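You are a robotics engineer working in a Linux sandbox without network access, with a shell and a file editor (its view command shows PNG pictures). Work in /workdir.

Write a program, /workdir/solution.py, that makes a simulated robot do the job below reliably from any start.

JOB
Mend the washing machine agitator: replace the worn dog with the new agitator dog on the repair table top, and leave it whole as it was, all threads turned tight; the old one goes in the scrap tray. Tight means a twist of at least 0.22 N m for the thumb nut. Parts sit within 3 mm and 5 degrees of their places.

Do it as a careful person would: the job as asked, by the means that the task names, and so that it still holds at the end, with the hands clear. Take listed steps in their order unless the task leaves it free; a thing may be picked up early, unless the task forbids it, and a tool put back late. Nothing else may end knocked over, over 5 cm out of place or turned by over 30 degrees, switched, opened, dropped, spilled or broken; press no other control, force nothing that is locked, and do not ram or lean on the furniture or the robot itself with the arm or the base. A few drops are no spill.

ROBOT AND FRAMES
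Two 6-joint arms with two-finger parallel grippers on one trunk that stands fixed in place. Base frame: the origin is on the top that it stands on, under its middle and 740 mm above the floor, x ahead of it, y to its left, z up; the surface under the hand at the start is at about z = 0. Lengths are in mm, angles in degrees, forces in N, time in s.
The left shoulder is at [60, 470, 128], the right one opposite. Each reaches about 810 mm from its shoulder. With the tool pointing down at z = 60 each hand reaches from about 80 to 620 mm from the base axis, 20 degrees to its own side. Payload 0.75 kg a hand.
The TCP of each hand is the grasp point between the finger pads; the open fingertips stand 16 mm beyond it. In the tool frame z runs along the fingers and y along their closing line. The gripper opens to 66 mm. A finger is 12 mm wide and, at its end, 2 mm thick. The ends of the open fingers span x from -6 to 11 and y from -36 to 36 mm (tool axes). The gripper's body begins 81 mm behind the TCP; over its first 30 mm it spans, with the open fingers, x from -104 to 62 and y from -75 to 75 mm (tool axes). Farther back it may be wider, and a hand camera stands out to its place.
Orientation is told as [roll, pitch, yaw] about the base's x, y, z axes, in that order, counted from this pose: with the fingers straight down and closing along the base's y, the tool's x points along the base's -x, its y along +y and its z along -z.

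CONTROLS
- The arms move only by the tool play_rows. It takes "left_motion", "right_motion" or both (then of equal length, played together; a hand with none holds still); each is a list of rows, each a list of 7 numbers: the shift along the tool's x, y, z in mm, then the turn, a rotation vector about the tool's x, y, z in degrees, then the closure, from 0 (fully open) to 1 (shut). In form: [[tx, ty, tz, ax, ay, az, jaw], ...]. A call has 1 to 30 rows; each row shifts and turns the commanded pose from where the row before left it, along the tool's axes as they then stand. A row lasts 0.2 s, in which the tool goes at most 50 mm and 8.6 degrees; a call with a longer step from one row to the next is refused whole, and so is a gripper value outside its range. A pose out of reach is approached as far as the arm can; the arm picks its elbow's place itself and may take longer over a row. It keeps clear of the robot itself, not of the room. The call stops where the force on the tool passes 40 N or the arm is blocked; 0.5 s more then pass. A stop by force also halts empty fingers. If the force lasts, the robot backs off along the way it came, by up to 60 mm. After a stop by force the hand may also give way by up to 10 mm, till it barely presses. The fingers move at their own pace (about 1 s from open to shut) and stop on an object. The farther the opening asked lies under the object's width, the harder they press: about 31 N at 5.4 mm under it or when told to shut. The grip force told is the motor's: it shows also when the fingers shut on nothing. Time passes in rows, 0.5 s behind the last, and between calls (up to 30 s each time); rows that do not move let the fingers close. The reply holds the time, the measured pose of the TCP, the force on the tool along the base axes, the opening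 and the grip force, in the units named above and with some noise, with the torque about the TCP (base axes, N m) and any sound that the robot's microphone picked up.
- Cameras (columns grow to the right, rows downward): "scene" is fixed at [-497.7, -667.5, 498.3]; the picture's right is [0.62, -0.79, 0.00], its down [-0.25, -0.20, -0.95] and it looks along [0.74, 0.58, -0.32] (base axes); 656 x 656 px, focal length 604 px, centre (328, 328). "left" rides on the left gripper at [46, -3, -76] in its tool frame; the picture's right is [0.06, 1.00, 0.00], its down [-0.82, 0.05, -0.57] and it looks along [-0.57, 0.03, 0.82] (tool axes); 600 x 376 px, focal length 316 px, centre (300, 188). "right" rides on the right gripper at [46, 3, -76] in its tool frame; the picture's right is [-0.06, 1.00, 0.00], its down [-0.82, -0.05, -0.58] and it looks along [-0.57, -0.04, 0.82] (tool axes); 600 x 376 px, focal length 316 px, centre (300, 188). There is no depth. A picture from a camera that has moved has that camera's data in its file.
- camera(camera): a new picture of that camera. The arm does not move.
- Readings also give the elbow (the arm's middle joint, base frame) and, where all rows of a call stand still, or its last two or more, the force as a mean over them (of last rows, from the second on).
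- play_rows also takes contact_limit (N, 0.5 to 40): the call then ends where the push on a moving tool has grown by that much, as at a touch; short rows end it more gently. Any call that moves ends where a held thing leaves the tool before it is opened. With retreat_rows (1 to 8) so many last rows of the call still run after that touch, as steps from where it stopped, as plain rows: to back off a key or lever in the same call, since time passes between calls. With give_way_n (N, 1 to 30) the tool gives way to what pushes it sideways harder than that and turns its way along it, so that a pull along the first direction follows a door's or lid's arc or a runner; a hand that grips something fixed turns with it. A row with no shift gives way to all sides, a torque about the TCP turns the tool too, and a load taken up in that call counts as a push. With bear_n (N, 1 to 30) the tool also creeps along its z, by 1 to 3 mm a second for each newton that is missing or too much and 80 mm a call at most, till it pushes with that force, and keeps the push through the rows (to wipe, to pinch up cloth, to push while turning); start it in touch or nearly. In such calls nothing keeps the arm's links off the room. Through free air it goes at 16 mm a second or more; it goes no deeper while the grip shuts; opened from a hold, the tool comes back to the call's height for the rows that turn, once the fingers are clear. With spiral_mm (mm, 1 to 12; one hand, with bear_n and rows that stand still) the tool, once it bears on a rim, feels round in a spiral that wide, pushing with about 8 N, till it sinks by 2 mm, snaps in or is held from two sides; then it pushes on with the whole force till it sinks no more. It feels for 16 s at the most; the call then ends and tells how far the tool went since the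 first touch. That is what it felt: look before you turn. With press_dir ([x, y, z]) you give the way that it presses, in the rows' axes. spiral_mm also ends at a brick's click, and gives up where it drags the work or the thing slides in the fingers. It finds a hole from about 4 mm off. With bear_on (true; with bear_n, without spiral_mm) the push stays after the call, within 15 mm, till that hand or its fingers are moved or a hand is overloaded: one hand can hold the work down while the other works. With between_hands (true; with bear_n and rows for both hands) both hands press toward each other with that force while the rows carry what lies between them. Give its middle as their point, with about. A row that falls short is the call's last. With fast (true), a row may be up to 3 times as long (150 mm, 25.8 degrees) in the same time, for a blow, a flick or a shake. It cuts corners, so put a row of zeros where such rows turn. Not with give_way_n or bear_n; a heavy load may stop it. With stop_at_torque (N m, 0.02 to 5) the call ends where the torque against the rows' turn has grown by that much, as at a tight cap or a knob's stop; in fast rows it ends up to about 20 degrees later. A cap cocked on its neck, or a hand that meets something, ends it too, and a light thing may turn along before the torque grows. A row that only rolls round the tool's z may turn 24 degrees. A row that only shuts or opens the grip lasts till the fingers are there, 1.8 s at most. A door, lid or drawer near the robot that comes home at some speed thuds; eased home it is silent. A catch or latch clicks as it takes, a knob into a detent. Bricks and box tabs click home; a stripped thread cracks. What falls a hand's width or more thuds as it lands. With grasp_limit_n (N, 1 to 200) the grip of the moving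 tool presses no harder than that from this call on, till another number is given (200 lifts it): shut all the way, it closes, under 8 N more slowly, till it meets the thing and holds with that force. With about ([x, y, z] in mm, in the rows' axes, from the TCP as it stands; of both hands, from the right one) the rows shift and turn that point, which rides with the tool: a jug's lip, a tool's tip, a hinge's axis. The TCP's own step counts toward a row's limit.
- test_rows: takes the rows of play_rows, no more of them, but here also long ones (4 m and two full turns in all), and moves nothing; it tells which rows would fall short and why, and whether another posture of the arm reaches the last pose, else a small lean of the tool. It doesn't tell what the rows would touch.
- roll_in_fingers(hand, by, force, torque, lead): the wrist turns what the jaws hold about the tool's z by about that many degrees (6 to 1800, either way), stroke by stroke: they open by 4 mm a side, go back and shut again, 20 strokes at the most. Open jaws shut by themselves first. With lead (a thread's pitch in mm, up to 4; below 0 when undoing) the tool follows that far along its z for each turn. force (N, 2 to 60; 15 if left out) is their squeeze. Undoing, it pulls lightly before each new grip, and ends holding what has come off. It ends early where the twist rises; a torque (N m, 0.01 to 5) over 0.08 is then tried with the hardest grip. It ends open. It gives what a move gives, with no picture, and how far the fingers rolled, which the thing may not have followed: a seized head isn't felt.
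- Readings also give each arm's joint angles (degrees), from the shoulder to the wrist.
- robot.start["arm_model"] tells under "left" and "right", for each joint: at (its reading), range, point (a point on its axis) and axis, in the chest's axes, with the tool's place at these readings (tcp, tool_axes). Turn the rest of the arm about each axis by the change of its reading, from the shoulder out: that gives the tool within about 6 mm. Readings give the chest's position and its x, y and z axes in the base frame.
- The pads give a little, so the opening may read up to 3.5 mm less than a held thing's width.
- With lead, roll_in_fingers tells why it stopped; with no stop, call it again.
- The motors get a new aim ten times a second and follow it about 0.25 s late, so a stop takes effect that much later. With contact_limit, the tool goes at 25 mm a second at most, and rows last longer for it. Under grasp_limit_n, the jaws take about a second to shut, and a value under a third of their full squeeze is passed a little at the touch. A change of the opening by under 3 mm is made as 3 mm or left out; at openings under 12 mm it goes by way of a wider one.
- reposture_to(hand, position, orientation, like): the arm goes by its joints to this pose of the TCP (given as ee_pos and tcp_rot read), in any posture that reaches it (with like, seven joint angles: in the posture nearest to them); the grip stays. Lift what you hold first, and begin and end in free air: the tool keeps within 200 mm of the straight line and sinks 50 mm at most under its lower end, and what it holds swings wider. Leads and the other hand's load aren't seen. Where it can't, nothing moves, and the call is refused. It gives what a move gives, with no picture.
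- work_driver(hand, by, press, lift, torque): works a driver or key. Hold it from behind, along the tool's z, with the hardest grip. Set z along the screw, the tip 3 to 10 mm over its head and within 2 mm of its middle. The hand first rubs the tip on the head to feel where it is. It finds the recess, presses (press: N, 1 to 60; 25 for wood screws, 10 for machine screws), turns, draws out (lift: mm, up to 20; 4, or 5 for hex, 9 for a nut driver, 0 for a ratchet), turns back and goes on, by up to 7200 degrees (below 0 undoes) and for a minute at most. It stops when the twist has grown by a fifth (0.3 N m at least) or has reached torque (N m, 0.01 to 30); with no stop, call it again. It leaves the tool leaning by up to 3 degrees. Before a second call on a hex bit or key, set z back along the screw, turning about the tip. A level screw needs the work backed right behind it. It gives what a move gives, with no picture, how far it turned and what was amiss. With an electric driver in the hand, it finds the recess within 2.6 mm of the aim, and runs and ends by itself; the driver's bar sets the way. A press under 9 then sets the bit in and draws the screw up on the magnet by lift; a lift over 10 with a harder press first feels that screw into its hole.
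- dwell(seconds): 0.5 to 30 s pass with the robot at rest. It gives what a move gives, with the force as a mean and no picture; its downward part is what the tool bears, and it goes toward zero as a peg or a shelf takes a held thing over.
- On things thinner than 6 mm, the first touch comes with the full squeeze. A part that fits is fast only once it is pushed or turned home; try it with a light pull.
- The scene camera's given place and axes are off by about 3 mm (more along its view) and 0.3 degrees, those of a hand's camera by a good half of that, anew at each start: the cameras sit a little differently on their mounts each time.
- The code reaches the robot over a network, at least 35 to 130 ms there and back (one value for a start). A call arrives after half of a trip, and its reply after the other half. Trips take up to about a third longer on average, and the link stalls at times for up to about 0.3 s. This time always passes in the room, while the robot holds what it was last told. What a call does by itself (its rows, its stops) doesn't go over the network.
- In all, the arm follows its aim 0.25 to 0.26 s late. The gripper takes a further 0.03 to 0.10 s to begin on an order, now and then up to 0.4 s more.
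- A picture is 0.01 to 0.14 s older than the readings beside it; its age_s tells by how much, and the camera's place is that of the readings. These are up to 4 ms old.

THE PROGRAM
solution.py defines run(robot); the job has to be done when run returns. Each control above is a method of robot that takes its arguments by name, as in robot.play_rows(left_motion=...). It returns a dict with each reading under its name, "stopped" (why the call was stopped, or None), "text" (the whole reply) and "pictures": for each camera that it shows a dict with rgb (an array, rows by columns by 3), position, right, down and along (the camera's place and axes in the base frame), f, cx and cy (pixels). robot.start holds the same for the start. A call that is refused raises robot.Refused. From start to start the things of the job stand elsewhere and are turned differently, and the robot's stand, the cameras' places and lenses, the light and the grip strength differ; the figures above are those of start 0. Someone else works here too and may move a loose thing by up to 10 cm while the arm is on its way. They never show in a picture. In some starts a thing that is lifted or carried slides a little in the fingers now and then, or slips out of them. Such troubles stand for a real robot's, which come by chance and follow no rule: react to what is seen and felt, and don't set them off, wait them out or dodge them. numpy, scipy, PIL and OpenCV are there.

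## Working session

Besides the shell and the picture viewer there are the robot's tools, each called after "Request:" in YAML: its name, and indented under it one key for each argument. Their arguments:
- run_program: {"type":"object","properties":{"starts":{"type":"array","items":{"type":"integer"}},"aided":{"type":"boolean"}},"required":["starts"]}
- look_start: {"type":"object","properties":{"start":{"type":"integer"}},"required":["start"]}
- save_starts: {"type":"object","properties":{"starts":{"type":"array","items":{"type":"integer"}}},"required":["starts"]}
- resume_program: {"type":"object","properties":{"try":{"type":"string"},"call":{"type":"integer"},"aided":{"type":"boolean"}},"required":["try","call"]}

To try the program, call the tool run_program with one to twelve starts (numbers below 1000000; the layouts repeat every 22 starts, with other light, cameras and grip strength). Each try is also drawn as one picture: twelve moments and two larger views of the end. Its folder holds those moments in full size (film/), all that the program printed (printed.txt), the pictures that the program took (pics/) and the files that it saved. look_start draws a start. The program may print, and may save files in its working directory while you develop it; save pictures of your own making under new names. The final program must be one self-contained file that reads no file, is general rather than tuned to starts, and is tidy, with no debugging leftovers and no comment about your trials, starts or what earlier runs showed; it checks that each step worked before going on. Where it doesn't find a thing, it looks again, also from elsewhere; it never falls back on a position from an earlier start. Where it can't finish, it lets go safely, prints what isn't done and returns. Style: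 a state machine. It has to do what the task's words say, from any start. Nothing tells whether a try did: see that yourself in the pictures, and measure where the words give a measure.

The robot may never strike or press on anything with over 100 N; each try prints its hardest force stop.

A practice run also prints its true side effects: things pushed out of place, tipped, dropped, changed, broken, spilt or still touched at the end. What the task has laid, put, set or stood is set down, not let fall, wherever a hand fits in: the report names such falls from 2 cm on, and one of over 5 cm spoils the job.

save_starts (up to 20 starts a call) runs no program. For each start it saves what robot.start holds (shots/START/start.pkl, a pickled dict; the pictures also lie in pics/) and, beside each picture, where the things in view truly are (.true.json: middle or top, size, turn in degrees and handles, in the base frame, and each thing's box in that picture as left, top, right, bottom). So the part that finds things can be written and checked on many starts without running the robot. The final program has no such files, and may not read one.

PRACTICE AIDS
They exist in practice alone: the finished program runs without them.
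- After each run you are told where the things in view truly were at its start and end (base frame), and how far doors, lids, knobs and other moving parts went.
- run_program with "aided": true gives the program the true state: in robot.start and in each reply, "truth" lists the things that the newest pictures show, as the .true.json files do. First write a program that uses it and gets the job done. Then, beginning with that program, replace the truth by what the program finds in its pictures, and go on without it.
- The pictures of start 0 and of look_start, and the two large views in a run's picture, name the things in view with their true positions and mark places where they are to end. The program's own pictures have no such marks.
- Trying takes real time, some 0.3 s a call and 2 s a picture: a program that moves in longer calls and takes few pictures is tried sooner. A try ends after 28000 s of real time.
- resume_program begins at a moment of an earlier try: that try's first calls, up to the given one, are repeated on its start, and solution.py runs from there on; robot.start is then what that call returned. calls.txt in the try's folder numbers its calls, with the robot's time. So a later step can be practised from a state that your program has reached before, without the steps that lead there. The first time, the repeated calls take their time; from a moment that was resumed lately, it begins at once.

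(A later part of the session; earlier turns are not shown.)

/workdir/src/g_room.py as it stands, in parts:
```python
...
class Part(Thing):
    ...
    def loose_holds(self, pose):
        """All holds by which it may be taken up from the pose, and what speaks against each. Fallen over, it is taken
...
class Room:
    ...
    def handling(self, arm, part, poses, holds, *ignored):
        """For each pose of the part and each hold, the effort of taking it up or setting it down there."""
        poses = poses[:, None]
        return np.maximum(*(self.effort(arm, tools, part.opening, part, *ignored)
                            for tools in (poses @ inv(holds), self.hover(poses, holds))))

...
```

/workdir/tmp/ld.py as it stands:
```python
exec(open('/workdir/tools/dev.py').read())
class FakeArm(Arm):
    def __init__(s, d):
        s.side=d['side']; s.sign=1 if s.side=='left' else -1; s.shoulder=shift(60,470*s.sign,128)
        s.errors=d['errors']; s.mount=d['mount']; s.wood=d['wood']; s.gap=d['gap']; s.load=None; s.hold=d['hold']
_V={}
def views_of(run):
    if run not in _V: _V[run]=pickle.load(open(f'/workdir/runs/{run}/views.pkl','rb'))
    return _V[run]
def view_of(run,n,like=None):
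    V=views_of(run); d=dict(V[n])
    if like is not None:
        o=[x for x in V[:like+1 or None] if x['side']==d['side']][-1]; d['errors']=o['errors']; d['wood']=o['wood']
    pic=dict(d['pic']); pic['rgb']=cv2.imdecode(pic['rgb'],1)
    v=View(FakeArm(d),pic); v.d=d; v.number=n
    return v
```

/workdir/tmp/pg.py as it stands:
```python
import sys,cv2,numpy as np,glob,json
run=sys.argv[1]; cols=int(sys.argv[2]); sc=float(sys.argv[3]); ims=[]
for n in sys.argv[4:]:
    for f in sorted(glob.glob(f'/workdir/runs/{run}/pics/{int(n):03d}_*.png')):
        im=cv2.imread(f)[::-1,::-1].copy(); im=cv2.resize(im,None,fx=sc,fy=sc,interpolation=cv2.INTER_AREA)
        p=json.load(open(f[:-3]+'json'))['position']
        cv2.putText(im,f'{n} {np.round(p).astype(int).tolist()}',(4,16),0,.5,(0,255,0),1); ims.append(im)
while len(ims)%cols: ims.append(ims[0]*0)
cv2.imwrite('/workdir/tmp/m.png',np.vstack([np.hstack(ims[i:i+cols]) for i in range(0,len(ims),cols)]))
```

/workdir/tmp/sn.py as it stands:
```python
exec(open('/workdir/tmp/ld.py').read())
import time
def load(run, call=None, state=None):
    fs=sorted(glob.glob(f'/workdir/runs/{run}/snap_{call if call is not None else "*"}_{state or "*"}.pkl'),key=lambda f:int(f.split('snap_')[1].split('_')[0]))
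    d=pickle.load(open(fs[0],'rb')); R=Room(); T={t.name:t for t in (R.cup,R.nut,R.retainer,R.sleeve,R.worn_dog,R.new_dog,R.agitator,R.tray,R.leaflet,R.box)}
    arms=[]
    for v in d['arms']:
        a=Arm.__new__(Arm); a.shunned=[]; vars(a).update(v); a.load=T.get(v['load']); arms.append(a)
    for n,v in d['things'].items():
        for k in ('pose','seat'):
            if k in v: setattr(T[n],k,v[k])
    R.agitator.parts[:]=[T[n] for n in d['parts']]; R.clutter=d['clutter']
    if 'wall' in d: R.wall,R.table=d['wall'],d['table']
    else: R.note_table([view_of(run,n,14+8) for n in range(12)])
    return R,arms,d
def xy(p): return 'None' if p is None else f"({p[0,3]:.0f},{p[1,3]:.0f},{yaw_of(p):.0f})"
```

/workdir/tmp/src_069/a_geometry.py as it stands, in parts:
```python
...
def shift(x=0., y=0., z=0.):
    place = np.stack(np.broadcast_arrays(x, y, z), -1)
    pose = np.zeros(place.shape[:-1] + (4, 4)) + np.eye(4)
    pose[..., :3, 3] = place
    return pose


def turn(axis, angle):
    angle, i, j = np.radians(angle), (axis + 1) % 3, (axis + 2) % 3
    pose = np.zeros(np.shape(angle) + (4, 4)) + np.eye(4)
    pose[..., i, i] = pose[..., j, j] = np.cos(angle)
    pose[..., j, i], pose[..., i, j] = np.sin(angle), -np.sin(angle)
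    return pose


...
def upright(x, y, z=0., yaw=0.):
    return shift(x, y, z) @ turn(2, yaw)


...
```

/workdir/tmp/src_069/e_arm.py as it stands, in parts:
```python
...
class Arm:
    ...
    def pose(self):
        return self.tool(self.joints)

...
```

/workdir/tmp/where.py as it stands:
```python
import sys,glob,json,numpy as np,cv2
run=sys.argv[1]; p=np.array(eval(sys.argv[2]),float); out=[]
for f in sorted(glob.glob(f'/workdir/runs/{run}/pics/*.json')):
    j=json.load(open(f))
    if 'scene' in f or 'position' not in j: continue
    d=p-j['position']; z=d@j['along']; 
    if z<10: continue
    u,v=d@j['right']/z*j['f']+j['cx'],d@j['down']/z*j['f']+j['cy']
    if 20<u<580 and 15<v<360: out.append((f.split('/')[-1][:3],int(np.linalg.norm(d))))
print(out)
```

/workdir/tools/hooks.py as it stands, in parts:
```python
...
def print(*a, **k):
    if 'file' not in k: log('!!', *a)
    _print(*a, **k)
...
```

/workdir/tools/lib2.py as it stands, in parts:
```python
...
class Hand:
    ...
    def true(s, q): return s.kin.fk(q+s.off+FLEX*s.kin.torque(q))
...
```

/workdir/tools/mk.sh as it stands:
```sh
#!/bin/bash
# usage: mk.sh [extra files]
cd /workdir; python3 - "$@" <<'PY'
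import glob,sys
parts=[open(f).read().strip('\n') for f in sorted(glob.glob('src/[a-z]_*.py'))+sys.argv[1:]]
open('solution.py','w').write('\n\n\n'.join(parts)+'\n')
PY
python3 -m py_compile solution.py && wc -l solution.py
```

View /workdir/tmp/m1.png

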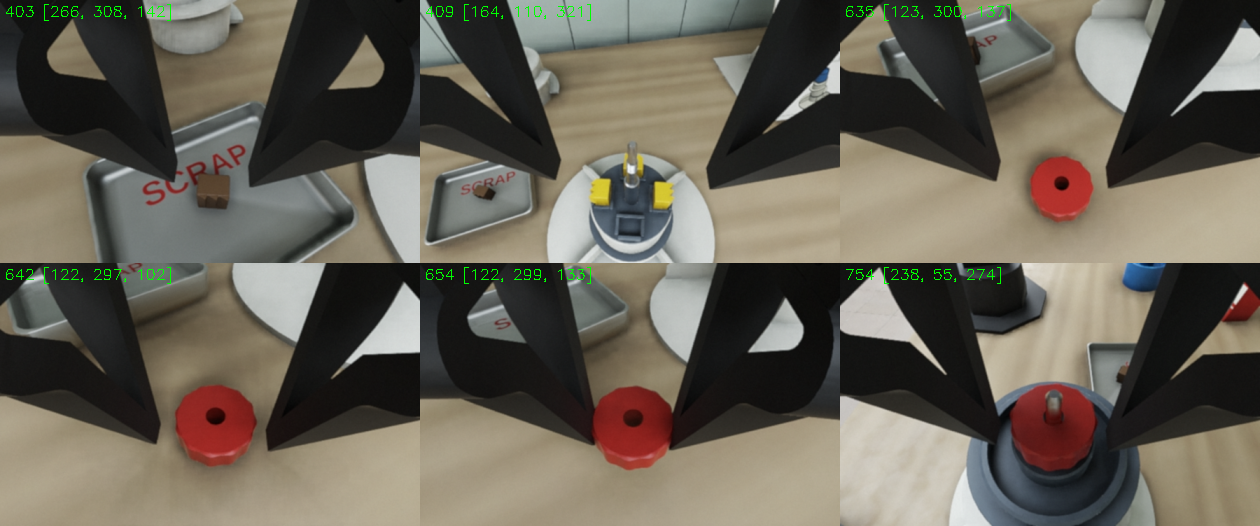

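```bash
cd /workdir && python3 tmp/pg.py 069_start611 4 0.66 87 396 406 415 417 431 437 443 447 450 461 466 476 487 494 496; sed -n '390,512p' runs/069_start611/calls.txt | awk '{printf "%s:%s ", $1, substr($4,1,4)}'
```

```text
390:play 391:play 392:play 393:play 394:came 395:play 396:play 397:play 398:play 399:play 400:came 401:play 402:play 403:came 404:play 405:play 406:came 407:play 408:play 409:came 410:play 411:came 412:play 413:play 414:play 415:play 416:came 417:play 418:play 419:play 420:play 421:came 422:play 423:play 424:play 425:came 426:play 427:came 428:play 429:play 430:play 431:came 432:play 433:play 434:play 435:play 436:play 437:play 438:play 439:play 440:play 441:came 442:play 443:play 444:play 445:play 446:play 447:play 448:came 449:play 450:came 451:play 452:play 453:play 454:play 455:play 456:play 457:play 458:play 459:play 460:play 461:play 462:play 463:play 464:play 465:came 466:play 467:play 468:play 469:play 470:came 471:play 472:play 473:play 474:play 475:play 476:play 477:came 478:play 479:came 480:play 481:play 482:came 483:play 484:came 485:play 486:play 487:play 488:came 489:play 490:play 491:play 492:play 493:play 494:play 495:came 496:play 497:play 498:play 499:play 500:play 501:play 502:came 503:play 504:play 505:came 506:play 507:came 508:came 509:play 510:play 511:play 512:play 
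```

View /workdir/tmp/m.png

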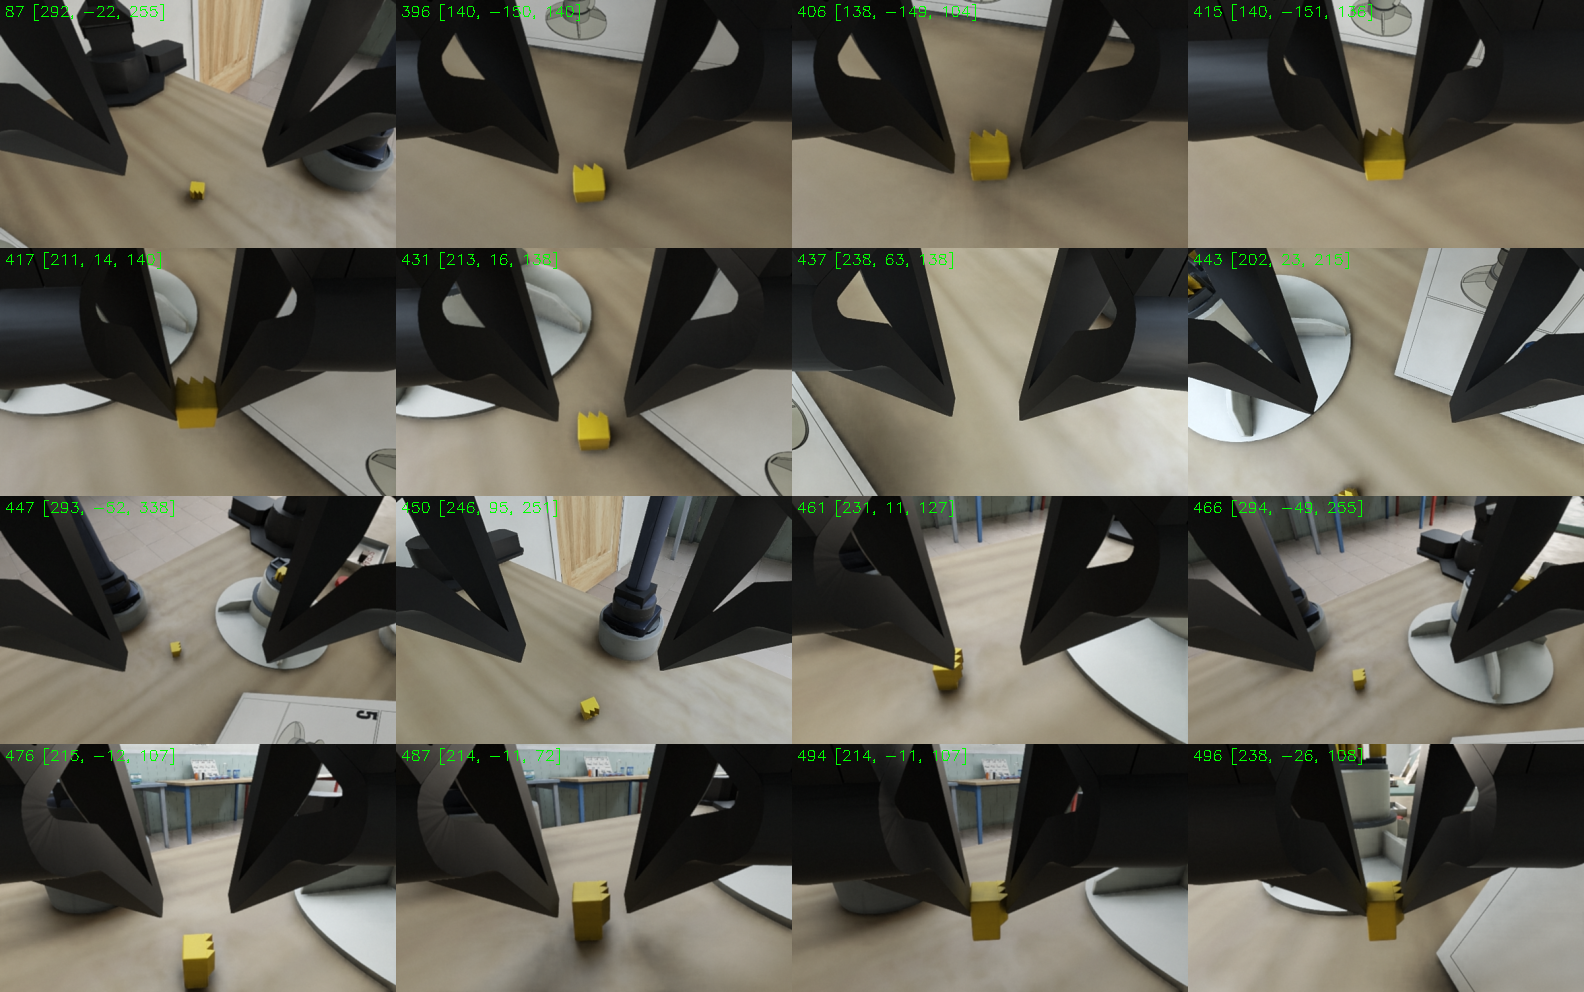

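```bash
cd /workdir && cat src/e_arm.py src/b_kinematics.py; cat tools/drop.py tmp/res.py; python3 tmp/where.py 069_start600 "(608,283,40)"
```

```text
# ---------------------------------------------------------------- one arm

SAG = np.array([0, -0.145, -0.12, -0.85, -0.1, 0])  # degrees for each N m that the motors give way
FLEX = np.array([0, 0, 0, -0.3, -0.28, -3.0])  # degrees for each N m that the links bend beyond the readings
FRICTION, FRICTION_BY_LOAD = np.array([0.3, 0.02, 0.4, 0.12, 0.07, 0.29]), np.array([0, 0.088, 0, 0, 0, 0])
LOWEST, HIGHEST = np.array([-60, -60, 22, -100, 15, -172]), np.array([75, 68, 165, 100, 123, 172])
FINGER = np.array([(6.5, 0, 17), (-5, 0, 17), (6.5, 2.5, 17), (-17, 0, -55), (25, 25, -56), (-17, 60, -55),
                   (22, 60, -58)])
FINGER_BALLS = np.array([(0, 0, 10, 6), (0, 3, -8, 12), (0, 7, -30, 20), (0, 12, -55, 27)])
HAND_BALLS = np.array([(0, -55, -85, 27), (0, 0, -85, 27), (0, 55, -85, 27), (52, 0, -84, 26), (-80, 0, -115, 32),
                       (-45, 0, -120, 28), (0, 0, -140, 40), (0, 0, -200, 50)])
WIDEST = 66.
HOUSING = 162.  # how far the palm keeps from the axis of the shoulder's housing
LIGHT_PULL = 10.  # N, as read: more than the joints' friction, too little to lift the agitator


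def camera_pose(picture):
    pose = shift(*picture['position'])
    axes = np.transpose([picture[axis] for axis in ('right', 'down', 'along')])
    pose[:3, :3] = Rotation.from_matrix(axes).as_matrix()
    return pose


class Arm:
    """Moves the true tool, as far as the calibration knows it, in spite of soft joints and friction."""

    def __init__(self, robot, side):
        self.robot, self.side, self.sign = robot, side, 1 if side == 'left' else -1
        self.shoulder = shift(60, 470 * self.sign, 128)
        self.errors = np.zeros(12)  # of the six joints' zeros, and of the camera's seat
        self.load = self.hold = None  # the thing in the fingers, and its pose in the tool's frame
        self.closure = 0.
        self.wood = None  # the hues of the table top in this hand's camera
        self.sound = None  # the last one that this arm's moves have made
        self.shunned = []  # the postures in which it was blocked
        self.note(robot.start)
        self.resume()
        self.mount = inv(self.shoulder @ links(self.joints)[2]) @ camera_pose(robot.start['pictures'][side])

    def note(self, reply):
        roll, pitch, yaw = reply[self.side + '_tcp_rot']
        reading = upright(*reply[self.side + '_ee_pos'], yaw) @ turn(1, pitch) @ turn(0, roll) @ DOWN
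        self.joints = posture(inv(self.shoulder) @ reading)
        self.gap, self.lift = reply[self.side + '_finger_gap'], reply[self.side + '_force'][2]
        self.torque = reply[self.side + '_torque'][2]
        self.sound = [self.sound, *re.findall(r'heard: (?:\w+, )*(\w+)', reply['text'])][-1]

    def resume(self):
        """Takes the command up again from where the arm stands."""
        self.command = links(self.joints + SAG * weight(self.joints))[2]
        self.trim, self.bias = np.zeros(6), np.zeros(6)

    def tool(self, joints):
        return self.shoulder @ links(joints + self.errors[:6] + FLEX * weight(joints))[2]

    @property
    def pose(self):
        return self.tool(self.joints)

    @property
    def eye(self):
        return twist(self.errors[6:]) @ self.mount

    def solve(self, pose):
        joints = posture(inv(self.shoulder) @ pose) - self.errors[:6]
        return joints - FLEX * weight(joints)

    def leeway(self, joints):
        """How far the joints are from their nearest limit, or the palm from the shoulder's housing; below 0 where the
        arm cannot go. A leaning hand needs more room."""
        inward, tool = joints * [-self.sign, 1, 1, 1, 1, 1], links(joints)[2]
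        palm = np.maximum((tool @ [0, 0, -80, 1])[..., :3] + [0, 0, 30], [-np.inf, -np.inf, 0])
        beside = (norm(palm, axis=-1) - HOUSING - 35 * norm(tool[..., :2, 2], axis=-1)) / 3
        return np.nan_to_num(np.minimum(np.minimum(inward - LOWEST, HIGHEST - inward).min(-1), beside), nan=-99)

    def send(self, commands, **options):
        """Plays the commanded poses; tells whether a stop that was asked for ended them."""
        poses, stop = [self.command], None
        for command in commands:
            step = untwist(inv(poses[-1]) @ command)
            count = int(max(norm(step[:3]) / 48, norm(step[3:]) / (8.2 if norm(step[3:5]) > 1e-5 else 23))) + 1
            poses += list(poses[-1] @ twist(np.linspace(0, 1, count + 1)[1:, None] * step))
        for first in range(0, len(poses) - 1, 30):
            leg = np.array(poses[first:first + 31])
            rows = [[*step.round(4).tolist(), self.closure] for step in untwist(inv(leg[:-1]) @ leg[1:])]
            reply = self.robot.play_rows(**{self.side + '_motion': rows}, **options)
            self.command = leg[-1]
            self.note(reply)
            stop = reply['stopped'] or ('out of reach' if 'out of reach' in reply['text'] else None)
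            if stop:
                self.resume()
                break
        if self.load and self.gap < self.load.width - 6:
            raise Lost(self.load, 'has left the fingers')
        if stop and not options:
            self.shunned.append(self.joints)
            raise Blocked(f'the {self.side} arm was stopped: {stop}')
        return bool(stop)

    def follow(self, path, touching=False):
        """Runs through the postures, leading each joint by its friction. In free air it learns from the miss."""
        last, way, ways = self.joints, np.zeros(6), []
        for joints in path:
            moved = abs(joints - last) > 0.03
            way, last = np.where(moved, np.sign(joints - last), way), np.where(moved, joints, last)
            ways.append(way)
        torques, sweep = weight(path), abs(path[-1] - self.joints)
        self.trim = self.bias + (self.trim - self.bias) * np.exp(-sweep / 1.5)
        rest = path + SAG * torques + self.trim
        commands = rest + np.array(ways) * (FRICTION + FRICTION_BY_LOAD * abs(torques))
        if touching:
            self.send(links(commands)[2])
            return
        self.send(links(np.vstack([commands, commands[-1], commands[-1], rest[-1]]))[2])
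        self.trim = self.trim - np.clip(self.joints - path[-1], -2, 2) * np.where(way != 0, 0.8, 0.5)
        self.bias = self.bias + (self.trim - self.bias) * 0.3 * (sweep > 1)

    def line(self, start, goal, step=25.):
        move, spin = goal[:3, 3] - start[:3, 3], untwist(inv(start) @ goal) * [0, 0, 0, 1, 1, 1]
        count = int(max(norm(move) / step, norm(spin) / 6)) + 1
        share = np.arange(1, count + 1)[:, None] / count
        return self.solve(shift(*(move * share).T) @ start @ twist(spin * share))

    def arc(self, start, goal):
        """The postures of a move by the joints."""
        ends = self.solve(np.array([start, goal]))
        if np.isnan(ends).any():
            return ends
        fine = np.linspace(*ends, 30)
        tools = self.tool(fine)
        steps = untwist(inv(tools[:-1]) @ tools[1:])
        count = int(29 * max(norm(steps[:, :3], axis=1).max() / 35, norm(steps[:, 3:], axis=1).max() / 7)) + 1
        return np.linspace(*ends, count + 1)[1:]

    def go(self, goal, step=25., touching=False):
        path = self.line(self.pose, goal, step)
        if self.leeway(path).min() < min(-1., self.leeway(self.joints) - 0.5):
            raise Blocked(f'the {self.side} arm cannot reach far enough')
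        self.follow(path, touching)

    def rise(self, height, step=25.):
        self.go(shift(z=height) @ self.pose, step)

    def settle(self, goal, within=0.8, tries=5):
        """Creeps onto the goal, with as few joints as will do."""
        scale = np.array([within, within, 1, 0.6, 0.6, 0.7])
        for _ in range(tries):
            miss = offset(self.pose, goal) / scale
            if max(norm(miss[:2]), *abs(miss)) < 1:
                return
            rates = np.array([offset(tool, goal) / scale - miss for tool in self.tool(self.joints + np.eye(6) / 10)]).T
            for used in ([3, 4], [3, 4, 5], [1, 3, 4], [2, 3, 4], [0, 3, 4, 5], [1, 2, 3, 4], range(6)):
                change = np.zeros(6)
                change[used] = -np.linalg.lstsq(rates[:, used], miss, rcond=None)[0]
                if abs(miss + rates @ change).max() < 0.8:
                    break
            self.follow((self.joints + change / 10)[None])

    def lower(self, goal, step, slant=np.array([0, 0, 1])):
        """Goes down to the goal, step by step till something bears; tells how far above it that was."""
        drop = self.pose[2, 3] - goal[2, 3]
        for height in np.linspace(drop, 0, int(abs(drop) / step) + 2)[1:]:
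            self.follow(self.solve(shift(*height * slant) @ goal)[None], touching=True)
            before, drop = drop, self.pose[2, 3] - goal[2, 3]
            lagging = drop - height > 2.8 and before - drop < 0.3 * step
            if self.lift > (6 if lagging else 16):
                break
        return drop

    def pull(self, force):
        """Pulls up step by step, with that force at most; tells whether the hand came along with nothing heavy
        hanging on it, and else goes back."""
        start = self.pose
        for height in range(3, 22, 3):
            self.follow(self.solve(shift(z=height) @ start)[None], touching=True)
            if self.lift < -force:
                break
            if self.lift > -LIGHT_PULL and self.pose[2, 3] > start[2, 3] + 5:
                return True
        self.go(start, 2, touching=True)
        return False

    def relax(self):
        self.follow(self.joints[None], touching=True)

    def spin(self, angle, advance=0., step=20., **options):
        """Turns the tool about its own axis, clockwise from above, and moves it on like a screw."""
        share = np.linspace(0, 1, int(abs(angle) / step) + 2)[1:]
        return self.send(self.command @ shift(z=advance * share) @ turn(2, angle * share), **options)

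    def grip(self, gap):
        self.closure = float(np.clip(1 - gap / WIDEST, 0, 1))
        if gap:
            self.load = None
        self.send(self.command[None])

    def balls(self, joints, gap, load=None):
        """The middles and radii of balls that cover the forearm, the hand and its load."""
        elbow, _, tool = (self.shoulder @ link for link in links(joints + self.errors[:6]))
        fingers = [(FINGER_BALLS + [0, gap / 2, 0, 0]) * [1, side, 1, 1] for side in (1, -1)]
        hand = np.vstack([*fingers, HAND_BALLS])
        if load:
            hand = np.vstack([hand, np.c_[carry(self.hold, load.hull), np.zeros(len(load.hull))]])
        middles = np.concatenate([carry(tool, hand[:, :3]), carry(elbow, lattice([0], [0], [0, 80, 160, 240]))], -2)
        return middles, np.r_[hand[:, 3], np.full(4, 42)]

    def look(self):
        return View(self, self.robot.camera(camera=self.side)['pictures'][self.side])
# ---------------------------------------------------------------- arm kinematics, counted from the shoulder

UPPER_ARM, FOREARM, HAND = np.array([59.5, 0, 300]), 300., 199.7
DOWN = np.diag([-1., 1, -1, 1])


def links(joints):
    """The poses of elbow, wrist and tool."""
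    q = np.moveaxis(np.asarray(joints), -1, 0)
    elbow = turn(2, q[0]) @ turn(1, q[1]) @ shift(*UPPER_ARM) @ turn(1, q[2])
    wrist = elbow @ shift(z=FOREARM) @ turn(2, q[3]) @ turn(1, q[4])
    return elbow, wrist, wrist @ turn(2, q[5]) @ shift(z=HAND)


def posture(tool):
    """The joint angles, elbow up, for a pose of the tool; not a number where it is out of reach."""
    wrist = tool[..., :3, 3] - HAND * tool[..., :3, 2]
    upper, reach = norm(UPPER_ARM), norm(wrist, axis=-1)
    slope = np.arctan2(np.hypot(wrist[..., 0], wrist[..., 1]), wrist[..., 2])
    with np.errstate(invalid='ignore'):
        at_shoulder = np.arccos((upper ** 2 + reach ** 2 - FOREARM ** 2) / (2 * upper * reach))
        at_wrist = np.arccos((FOREARM ** 2 + reach ** 2 - upper ** 2) / (2 * FOREARM * reach))
    q1 = np.arctan2(wrist[..., 1], wrist[..., 0])
    q2 = slope - at_shoulder - np.arctan2(UPPER_ARM[0], UPPER_ARM[2])
    rest = turn(1, -np.degrees(slope + at_wrist)) @ turn(2, -np.degrees(q1)) @ tool
    q4 = np.arctan2(rest[..., 1, 2], rest[..., 0, 2])
    q5 = np.arccos(np.clip(rest[..., 2, 2], -1, 1))
    q6 = np.arctan2(rest[..., 2, 1], -rest[..., 2, 0])
    return np.degrees(np.stack([q1, q2, slope + at_wrist - q2, q4, q5, q6], -1))


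def weight(joints):
    """The torque (N m) of the arm's own weight on each joint."""
    elbow, wrist, tool = links(joints)
    at_elbow, at_wrist = elbow[..., :3, 3], wrist[..., :3, 3]
    hand = 0.7 * ((tool @ [-8, 0, -105, 1])[..., :3] - at_wrist) + 5.64 * wrist[..., :3, 2]
    forearm = hand + 1.32 * (at_wrist - at_elbow)
    loads = [(elbow, 1, forearm + 2.14 * at_elbow), (elbow, 1, forearm), (elbow, 2, hand), (wrist, 1, hand),
             (tool, 2, hand)]
    torques = [9.81e-3 * np.cross(lever, link[..., :3, axis])[..., 2] for link, axis, lever in loads]
    return np.stack([np.zeros_like(torques[0]), *torques], -1)


DROPS = {2:{'sleeve':'tip'},16:{'sleeve':'tip'},5:{'sleeve':'tip'},8:{'sleeve':'tip'}}
WAYS = {0:['sleeve'],1:['sleeve','cup'],3:['sleeve','nut'],4:['cup','sleeve'],6:['retainer','sleeve'],7:['retainer','cup'],9:['cup','retainer'],10:['sleeve','retainer']}
def start_number(robot):
    best = None
    for n in range(22):
        d = pickle.load(open(f'/workdir/shots/{n}/start.pkl', 'rb'))
        e = sum(norm(np.subtract(d[k], robot.start[k])) for k in ('left_ee_pos', 'right_ee_pos')) + norm(np.subtract(d['pictures']['scene']['position'], robot.start['pictures']['scene']['position']))
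        if best is None or e < best[0]: best = (e, n)
    return best[1]
def drop(self, arm):
    if 'start' not in _D: _D['start'] = start_number(arm.robot); _D['todo'] = list(DROPS.get(_D['start'], ())); log('start number', _D['start'])
    part = arm.load
    if part.name not in _D['todo']: return
    if DROPS[_D['start']][part.name] == 'tip': return 'tip'
    _D['todo'].remove(part.name); rng = np.random.default_rng(_D['start'] + len(part.name))
    spots, cramped = self.room.spots(part); spots = spots[cramped < 1]
    c = shift(z=part.grip * 0.45)
    poses = shift(z=part.radius + 35) @ spots @ turn(2, rng.uniform(0, 60)) @ turn(1, DROPS[_D['start']][part.name]) @ inv(c)
    tools = poses @ inv(arm.hold); e = self.room.effort(arm, tools, arm.gap, part) + rng.uniform(0, 4, len(tools)) + apart(tools, arm.pose) / 150
    for i in np.argsort(e)[:5]:
        try: self.travel(arm, tools[i]); break
        except Blocked: pass
    log('DROP', part.name, P(arm.pose @ arm.hold))
    arm.robot.play_rows(**{arm.side + '_motion': [[0, 0, 0, 0, 0, 0, 0.]]}); arm.send(arm.command[None])
_D = {}
_set_down, _insert = Fitter.set_down, Fitter.insert
def set_down(self, arm, place):
    how, part = drop(self, arm), arm.load
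    _set_down(self, arm, place)
    if how == 'tip':
        _D['todo'].remove(part.name); spots, cr = self.room.spots(part, 45); log('DROP tip', part.name)
        plan = functools.partial(self.room.plan, self.arms, part, spots @ part.flanks[0], cr * 3 + apart(spots, part.pose) / 200)
        _set_down(self, self.take(part, plan), plan().goal)
        raise Lost(part, 'was tipped by the hook')
def insert(self, arm, part, high): drop(self, arm); return _insert(self, arm, part, high)
Fitter.set_down, Fitter.insert = set_down, insert
wrap(Fitter, 'stand_up')

_fly = Scout.fly
def fly(self, arm, goal):
    if 'start' not in _D: _D['start'] = start_number(arm.robot); _D['todo'] = list(DROPS.get(_D['start'], ())); log('start number', _D['start'])
    todo = _D.setdefault('ways', list(WAYS.get(_D['start'], ())))
    if arm.load and arm.load.name in todo:
        todo.remove(arm.load.name); rng = np.random.default_rng(_D['start'] * 7 + len(arm.load.name))
        path = np.vstack(self.room.route(arm, goal)); k = max(1, int(len(path) * rng.uniform(0.15, 0.8)))
        commands = links(path[:k + 2] + SAG * weight(path[:k + 2]))[2]
        arm.send(commands[:k - 1]) if k > 1 else None
        log('DROP way', arm.load.name, P(arm.pose @ arm.hold), k, len(path))
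        rows = [[*s.tolist(), max(0., 1 - (arm.gap + 8) / 66)] for s in untwist(inv(np.array([arm.command, *commands[k - 1:-1]])) @ commands[k - 1:])]
        arm.closure = rows[0][-1]; arm.send(commands[k - 1:]); arm.closure = 1.; arm.send(arm.command[None])
    _fly(self, arm, goal)
Scout.fly = fly
STOP = 'DOG_OUT'
RESUME = ('054_start304', 404); STOP = 'SLEEVE_ON'
[('000', 560), ('000', 652), ('006', 604), ('009', 619), ('011', 562), ('027', 836), ('029', 859), ('037', 651), ('071', 356), ('120', 425), ('124', 575), ('154', 590), ('164', 486), ('170', 688), ('176', 365), ('178', 229), ('182', 589), ('185', 224), ('189', 588), ('191', 224), ('196', 591), ('198', 225)]
```

```bash
cd /workdir && python3 tmp/pg.py 069_start600 4 0.66 105 111 120 124 154 164 170 176 178 182 185 198; ls runs/069_start600/pics | grep png | tr '\n' ' '; awk '{printf "%s:%s:%s ", $1, $2, substr($4,1,4)}' runs/069_start600/calls.txt | cut -c1-2600
```

```text
000_left.png 000_right.png 000_scene.png 004_left.png 006_left.png 009_left.png 011_left.png 014_left.png 016_left.png 021_right.png 024_right.png 027_right.png 029_right.png 032_right.png 034_right.png 037_right.png 040_right.png 042_right.png 047_right.png 053_left.png 056_left.png 058_left.png 062_left.png 067_right.png 071_left.png 075_right.png 081_left.png 090_left.png 101_left.png 108_left.png 111_left.png 114_left.png 117_left.png 120_left.png 124_right.png 126_right.png 130_right.png 132_right.png 137_left.png 139_left.png 143_left.png 145_left.png 148_left.png 154_left.png 156_left.png 159_left.png 162_left.png 164_left.png 167_left.png 170_right.png 172_right.png 176_left.png 178_left.png 182_left.png 185_left.png 189_left.png 191_left.png 196_left.png 198_left.png 1:4.2:play 2:8.6:play 3:8.7:came 4:11.7:play 5:11.8:came 6:14.8:play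 7:14.9:came 8:17.9:play 9:17.9:came 10:21.0:play 11:21.2:came 12:24.2:play 13:24.3:came 14:31.0:play 15:31.8:play 16:36.0:play 17:36.0:came 18:39.1:play 19:39.1:came 20:42.2:play 21:42.2:came 22:45.2:play 23:45.3:came 24:48.4:play 25:48.4:came 26:51.5:play 27:51.5:came 28:62.8:play 29:62.9:came 30:69.8:play 31:69.8:came 32:73.2:play 33:73.3:came 34:80.7:play 35:85.8:play 36:85.8:came 37:93.2:play 38:95.3:play 39:99.3:play 40:99.4:came 41:105.7:play 42:105.8:came 43:109.2:play 44:109.2:came 45:116.9:play 46:118.5:play 47:118.6:came 48:125.3:play 49:131.9:play 50:132.0:came 51:144.3:play 52:147.3:play 53:147.4:came 54:152.8:play 55:157.0:play 56:157.1:came 57:172.9:play 58:177.1:play 59:182.1:play 60:182.2:came 61:184.0:play 62:185.4:play 63:186.8:play 64:188.2:play 65:189.0:play 66:189.8:play 67:190.6:play 68:191.3:play 69:191.4:came 70:193.1:play 71:194.5:play 72:195.7:play 73:196.5:play 74:197.3:play 75:198.1:play 76:198.9:play 77:200.1:play 78:202.1:play 79:202.2:came 80:205.4:play 81:206.4:play 82:207.8:play 83:208.6:play 84:210.8:play 85:210.9:came 86:219.1:play 87:219.2:came 88:226.0:play 89:228.8:play 90:228.9:came 91:233.1:play 92:233.2:came 93:240.1:play 94:241.7:play 95:241.8:came 96:246.2:play 97:250.8:play 98:250.9:came 99:254.8:play 100:254.9:came 101:262.0:play 102:264.2:play 103:264.2:came 104:268.7:play 105:268.8:came 106:275.2:play 107:281.8:play 108:282.8:play 109:282.9:came 110:288.2:play 111:288.3:came 112:295.5:play 113:296.9:play 114:297.0:came 115:303.4:play 116:303.5:came 117:310.8:play 118:311.8:play 119:311.9:came 120:313.4:play 121:314.2:play 122:320.8:play 123:321.8:play 124:321.9:came 125:328.7:play 126:328.7:came 127:336.8:play 128:336.9:came 129:343.6:play 130:346.4:play 131:346.5:came 132:352.1:play 133:352.2:came 134:355.6:play 135:355.7:came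 136:361.0:play 137:365.2:play 138:365.3:came 139:368.6:play 140:368.7:came 141:375.1:play 142:378.5:play 143:378.6:came 144:382.2:play 145:382.3:came 146:385.1:play 147:385.9:play 148:390.0:play 149:390.0:came 150:395.1:play 151:395.1:came 152:398.1:play 153:398.9:play 154:403.7:play 155:403.8:came 156:408.9:play 157:408.9:came 158:412.1:play 159:412.9:play 160:417.7:play 161:417.8:came 162:422.8:play 163:422.9:came 164:426.1:play 165:426.8:play 166:430.6:play 
```

View /workdir/tmp/m.png

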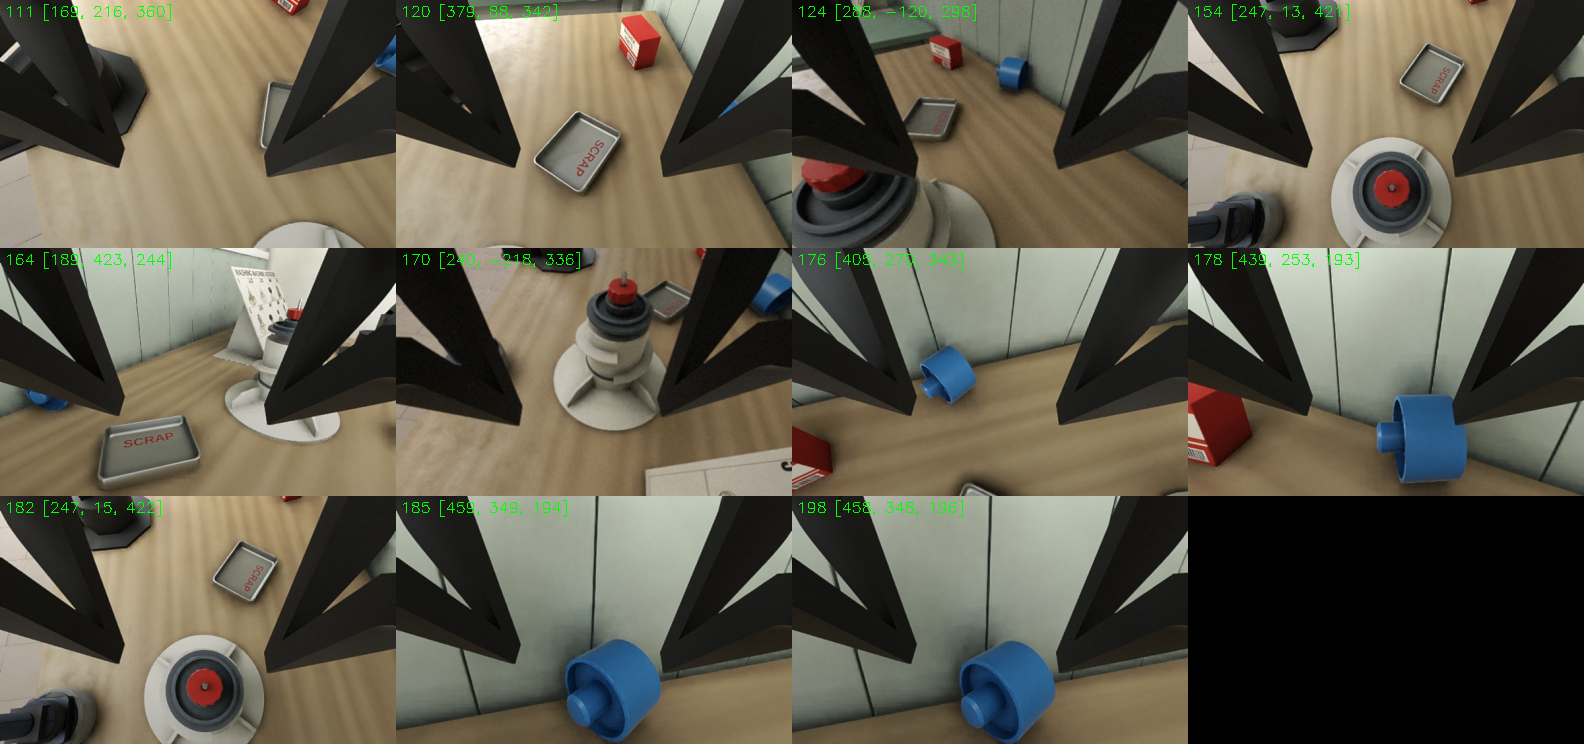

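```bash
cd /workdir && echo "STOP = 'CUP_OFF'" > tmp/res.py && tools/mk.sh tools/hooks.py tmp/res.py
```

```text
2051 solution.py
```

Request:
run_program:
  starts: [600]
  aided: true

```text
start 600: the program ran to its end; ended at 156 s after 56 calls; force stops 0; side effects: none; picture: runs/070_start600/film.png
truly, at the start (base frame, mm): agitator base middle [249.0, 17.0, 105.0], turned -87.0 degrees; thrust ring middle [249.0, 17.0, 57.0], turned -87.0 degrees; agitator dog middle [158.0, -273.0, 11.0], turned 50.0 degrees; auger sleeve middle [249.0, 17.0, 108.0], turned -87.0 degrees; retainer plate middle [249.0, 17.0, 166.0], turned -87.0 degrees; softener cup middle [249.0, 17.0, 198.0], turned -87.0 degrees; scrap top [371.0, 261.0, 4.0], turned -129.0 degrees; scrap tray middle [371.0, 261.0, 11.0], turned -129.0 degrees; leaflet middle [409.0, -355.0, 133.0], turned -90.0 degrees
truly, at the end (base frame, mm): agitator base middle [249.0, 17.0, 105.0], turned -87.0 degrees; thrust ring middle [249.0, 17.0, 57.0], turned -87.0 degrees; agitator dog middle [158.0, -273.0, 11.0], turned 50.0 degrees; auger sleeve middle [249.0, 17.0, 108.0], turned -87.0 degrees; retainer plate middle [249.0, 17.0, 166.0], turned -87.0 degrees; softener cup middle [249.0, 17.0, 198.0], turned -87.0 degrees; scrap top [371.0, 261.0, 4.0], turned -129.0 degrees; leaflet middle [409.0, -355.0, 133.0], turned -90.0 degrees; scrap tray middle [371.0, 261.0, 11.0], turned -129.0 degrees; washer parts box middle [530.0, 520.0, 40.0], turned -78.0 degrees
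```

```bash
cd /workdir && cat > tmp/t1.py <<'E'
exec(open('/workdir/tmp/sn.py').read())
R,arms,d=load('070_start600',None,'CUP_OFF')
print('wall',R.wall,R.table.min(0),R.table.max(0), 'box', xy(R.box.pose), 'leaflet', xy(R.leaflet.pose))
cup=R.cup; R.agitator.parts.remove(cup); R.lane=d['lane']
cup.pose=upright(608,283,41,119)@turn(1,90)@shift(z=-36.5)
for wall in (R.wall,630,650):
  R.wall=wall
  for arm in arms:
    holds,take=cup.loose_holds(cup.pose)
    e=R.handling(arm,cup,cup.pose[None],holds,None)[0]
    print(wall,arm.side,(e<np.inf).sum(),e.min())
import glob
for f in sorted(glob.glob('/workdir/runs/068_*/snap_*_SURVEY.pkl')):
    s=pickle.load(open(f,'rb')); print(f.split('/')[-2],s['wall'],s['table'].min(0),s['table'].max(0))
E
python3 tmp/t1.py; grep -h "washer parts box" -r shots/*/pics/000_scene.true.json 2>/dev/null | head -2; python3 - <<'E'
import json,glob
for n in range(22):
    for f in glob.glob(f'/workdir/shots/{n}/pics/*.true.json'):
        j=json.load(open(f)); j=j if isinstance(j,list) else j.get('things',j)
        b=[o for o in j if isinstance(o,dict) and 'box' in o.get('name','')]
        if b: print(n,b[0].get('centre')); break
E
```

```text
wall 630.0 [ -60. -700.    0.] [640. 700.   0.] box (540,512,100) leaflet (411,-357,-90)
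630.0 left 3 10.168746913952424
630.0 right 0 inf
630 left 3 10.168746913952424
630 right 0 inf
650 left 6 3.500615125719562
650 right 0 inf
068_start507 630.0 [ -60. -540.    0.] [640. 700.   0.]
068_start509 650.0 [  20. -620.    0.] [660. 700.   0.]
068_start511 630.0 [ -60. -700.    0.] [640. 540.   0.]
068_start513 630.0 [ -60. -540.    0.] [640. 700.   0.]
068_start515 630.0 [ -60. -700.    0.] [640. 640.   0.]
068_start517 650.0 [ -40. -540.    0.] [660. 700.   0.]
068_start518 630.0 [ -60. -700.    0.] [640. 700.   0.]
068_start521 650.0 [ -40. -700.    0.] [660. 640.   0.]
068_start522 630.0 [ -60. -540.    0.] [640. 700.   0.]
068_start524 630.0 [ -60. -700.    0.] [640. 680.   0.]
068_start532 650.0 [ -40. -700.    0.] [660. 540.   0.]
068_start541 630.0 [ -60. -700.    0.] [640. 560.   0.]
{"time_s": 0.0, "things": [{"name": "agitator base", "centre": [199.0, -99.0, 105.0], "size": [220.0, 220.0, 210.0], "yaw": -104.0, "tilt": 0, "foot_top_z": [0.0, 210.0], "box": [252, 408, 384, 473]}, {"name": "thrust ring", "centre": [199.0, -99.0, 57.0], "size": [96.0, 96.0, 5.0], "yaw": -104.0, "tilt": 0, "foot_top_z": [55.0, 60.0], "box": [289, 402, 346, 421]}, {"name": "agitator dog", "centre": [39.0, -170.0, 11.0], "size": [16.0, 18.0, 22.0], "yaw": 13.0, "tilt": 0, "foot_top_z": [0.0, 22.0], "box": [276, 478, 292, 500]}, {"name": "auger sleeve", "centre": [199.0, -99.0, 108.0], "size": [124.0, 124.0, 96.0], "yaw": -104.0, "tilt": 0, "foot_top_z": [60.0, 156.0], "box": [279, 355, 356, 417]}, {"name": "retainer plate", "centre": [199.0, -99.0, 166.0], "size": [90.0, 90.0, 20.0], "yaw": -104.0, "tilt": 0, "foot_top_z": [156.0, 176.0], "box": [289, 345, 346, 361]}, {"name": "softener cup", "centre": [199.0, -99.0, 198.0], "size": [84.0, 84.0, 73.0], "yaw": -104.0, "tilt":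 0, "foot_top_z": [161.0, 234.0], "box": [290, 300, 344, 356]}, {"name": "scrap", "top": [191.0, 164.0, 4.0], "size": [124.0, 94.0], "yaw": -56.0}, {"name": "leaflet", "centre": [507.0, -301.0, 133.0], "size": [420.0, 193.0, 265.0], "yaw": -91.0, "tilt": 0, "foot_top_z": [0.0, 265.0], "box": [384, 246, 656, 465]}, {"name": "washer parts box", "centre": [530.0, 420.0, 40.0], "size": [100.0, 50.0, 80.0], "yaw": -78.0, "tilt": 0, "foot_top_z": [0.0, 80.0], "box": [219, 293, 264, 332]}]}
{"time_s": 0.0, "things": [{"name": "agitator base", "centre": [131.0, -220.0, 105.0], "size": [220.0, 220.0, 210.0], "yaw": -118.0, "tilt": 0, "foot_top_z": [0.0, 210.0], "box": [290, 289, 384, 370]}, {"name": "thrust ring", "centre": [131.0, -220.0, 57.0], "size": [96.0, 96.0, 5.0], "yaw": -118.0, "tilt": 0, "foot_top_z": [55.0, 60.0], "box": [321, 325, 356, 334]}, {"name": "agitator dog", "centre": [240.0, -414.0, 11.0], "size": [16.0, 18.0, 22.0], "yaw": -165.0, "tilt": 0, "foot_top_z": [0.0, 22.0], "box": [369, 248, 379, 259]}, {"name": "auger sleeve", "centre": [131.0, -220.0, 108.0], "size": [124.0, 124.0, 96.0], "yaw": -118.0, "tilt": 0, "foot_top_z": [60.0, 156.0], "box": [309, 290, 370, 332]}, {"name": "retainer plate", "centre": [131.0, -220.0, 166.0], "size": [90.0, 90.0, 20.0], "yaw": -118.0, "tilt": 0, "foot_top_z": [156.0, 176.0], "box": [316, 283, 363, 311]}, {"name": "softener cup", "centre": [131.0, -220.0, 198.0], "size": [84.0, 84.0, 73.0], "yaw": -118.0, "tilt": 0, "foot_top_z": [161.0, 234.0], "box": [316, 252, 365, 308]}, {"name": "scrap", "top": [251.0, 28.0, 4.0], "size": [124.0, 94.0], "yaw": -64.0}, {"name": "leaflet", "centre": [412.0, -406.0, 133.0], "size": [420.0, 193.0, 265.0], "yaw": -85.0, "tilt": 0, "foot_top_z": [0.0, 265.0], "box": [234, 74, 412, 278]}, {"name":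 "washer parts box", "centre": [530.0, 320.0, 40.0], "size": [100.0, 50.0, 80.0], "yaw": -78.0, "tilt": 0, "foot_top_z": [0.0, 80.0], "box": [0, 276, 82, 333]}]}
0 [530.0, 420.0, 40.0]
2 [480.0, 320.0, 40.0]
4 [530.0, 320.0, 40.0]
5 [530.0, 320.0, 40.0]
9 [530.0, 420.0, 40.0]
13 [530.0, 320.0, 40.0]
15 [530.0, 420.0, 40.0]
18 [530.0, 420.0, 40.0]
19 [530.0, 420.0, 40.0]
21 [480.0, 370.0, 40.0]
```

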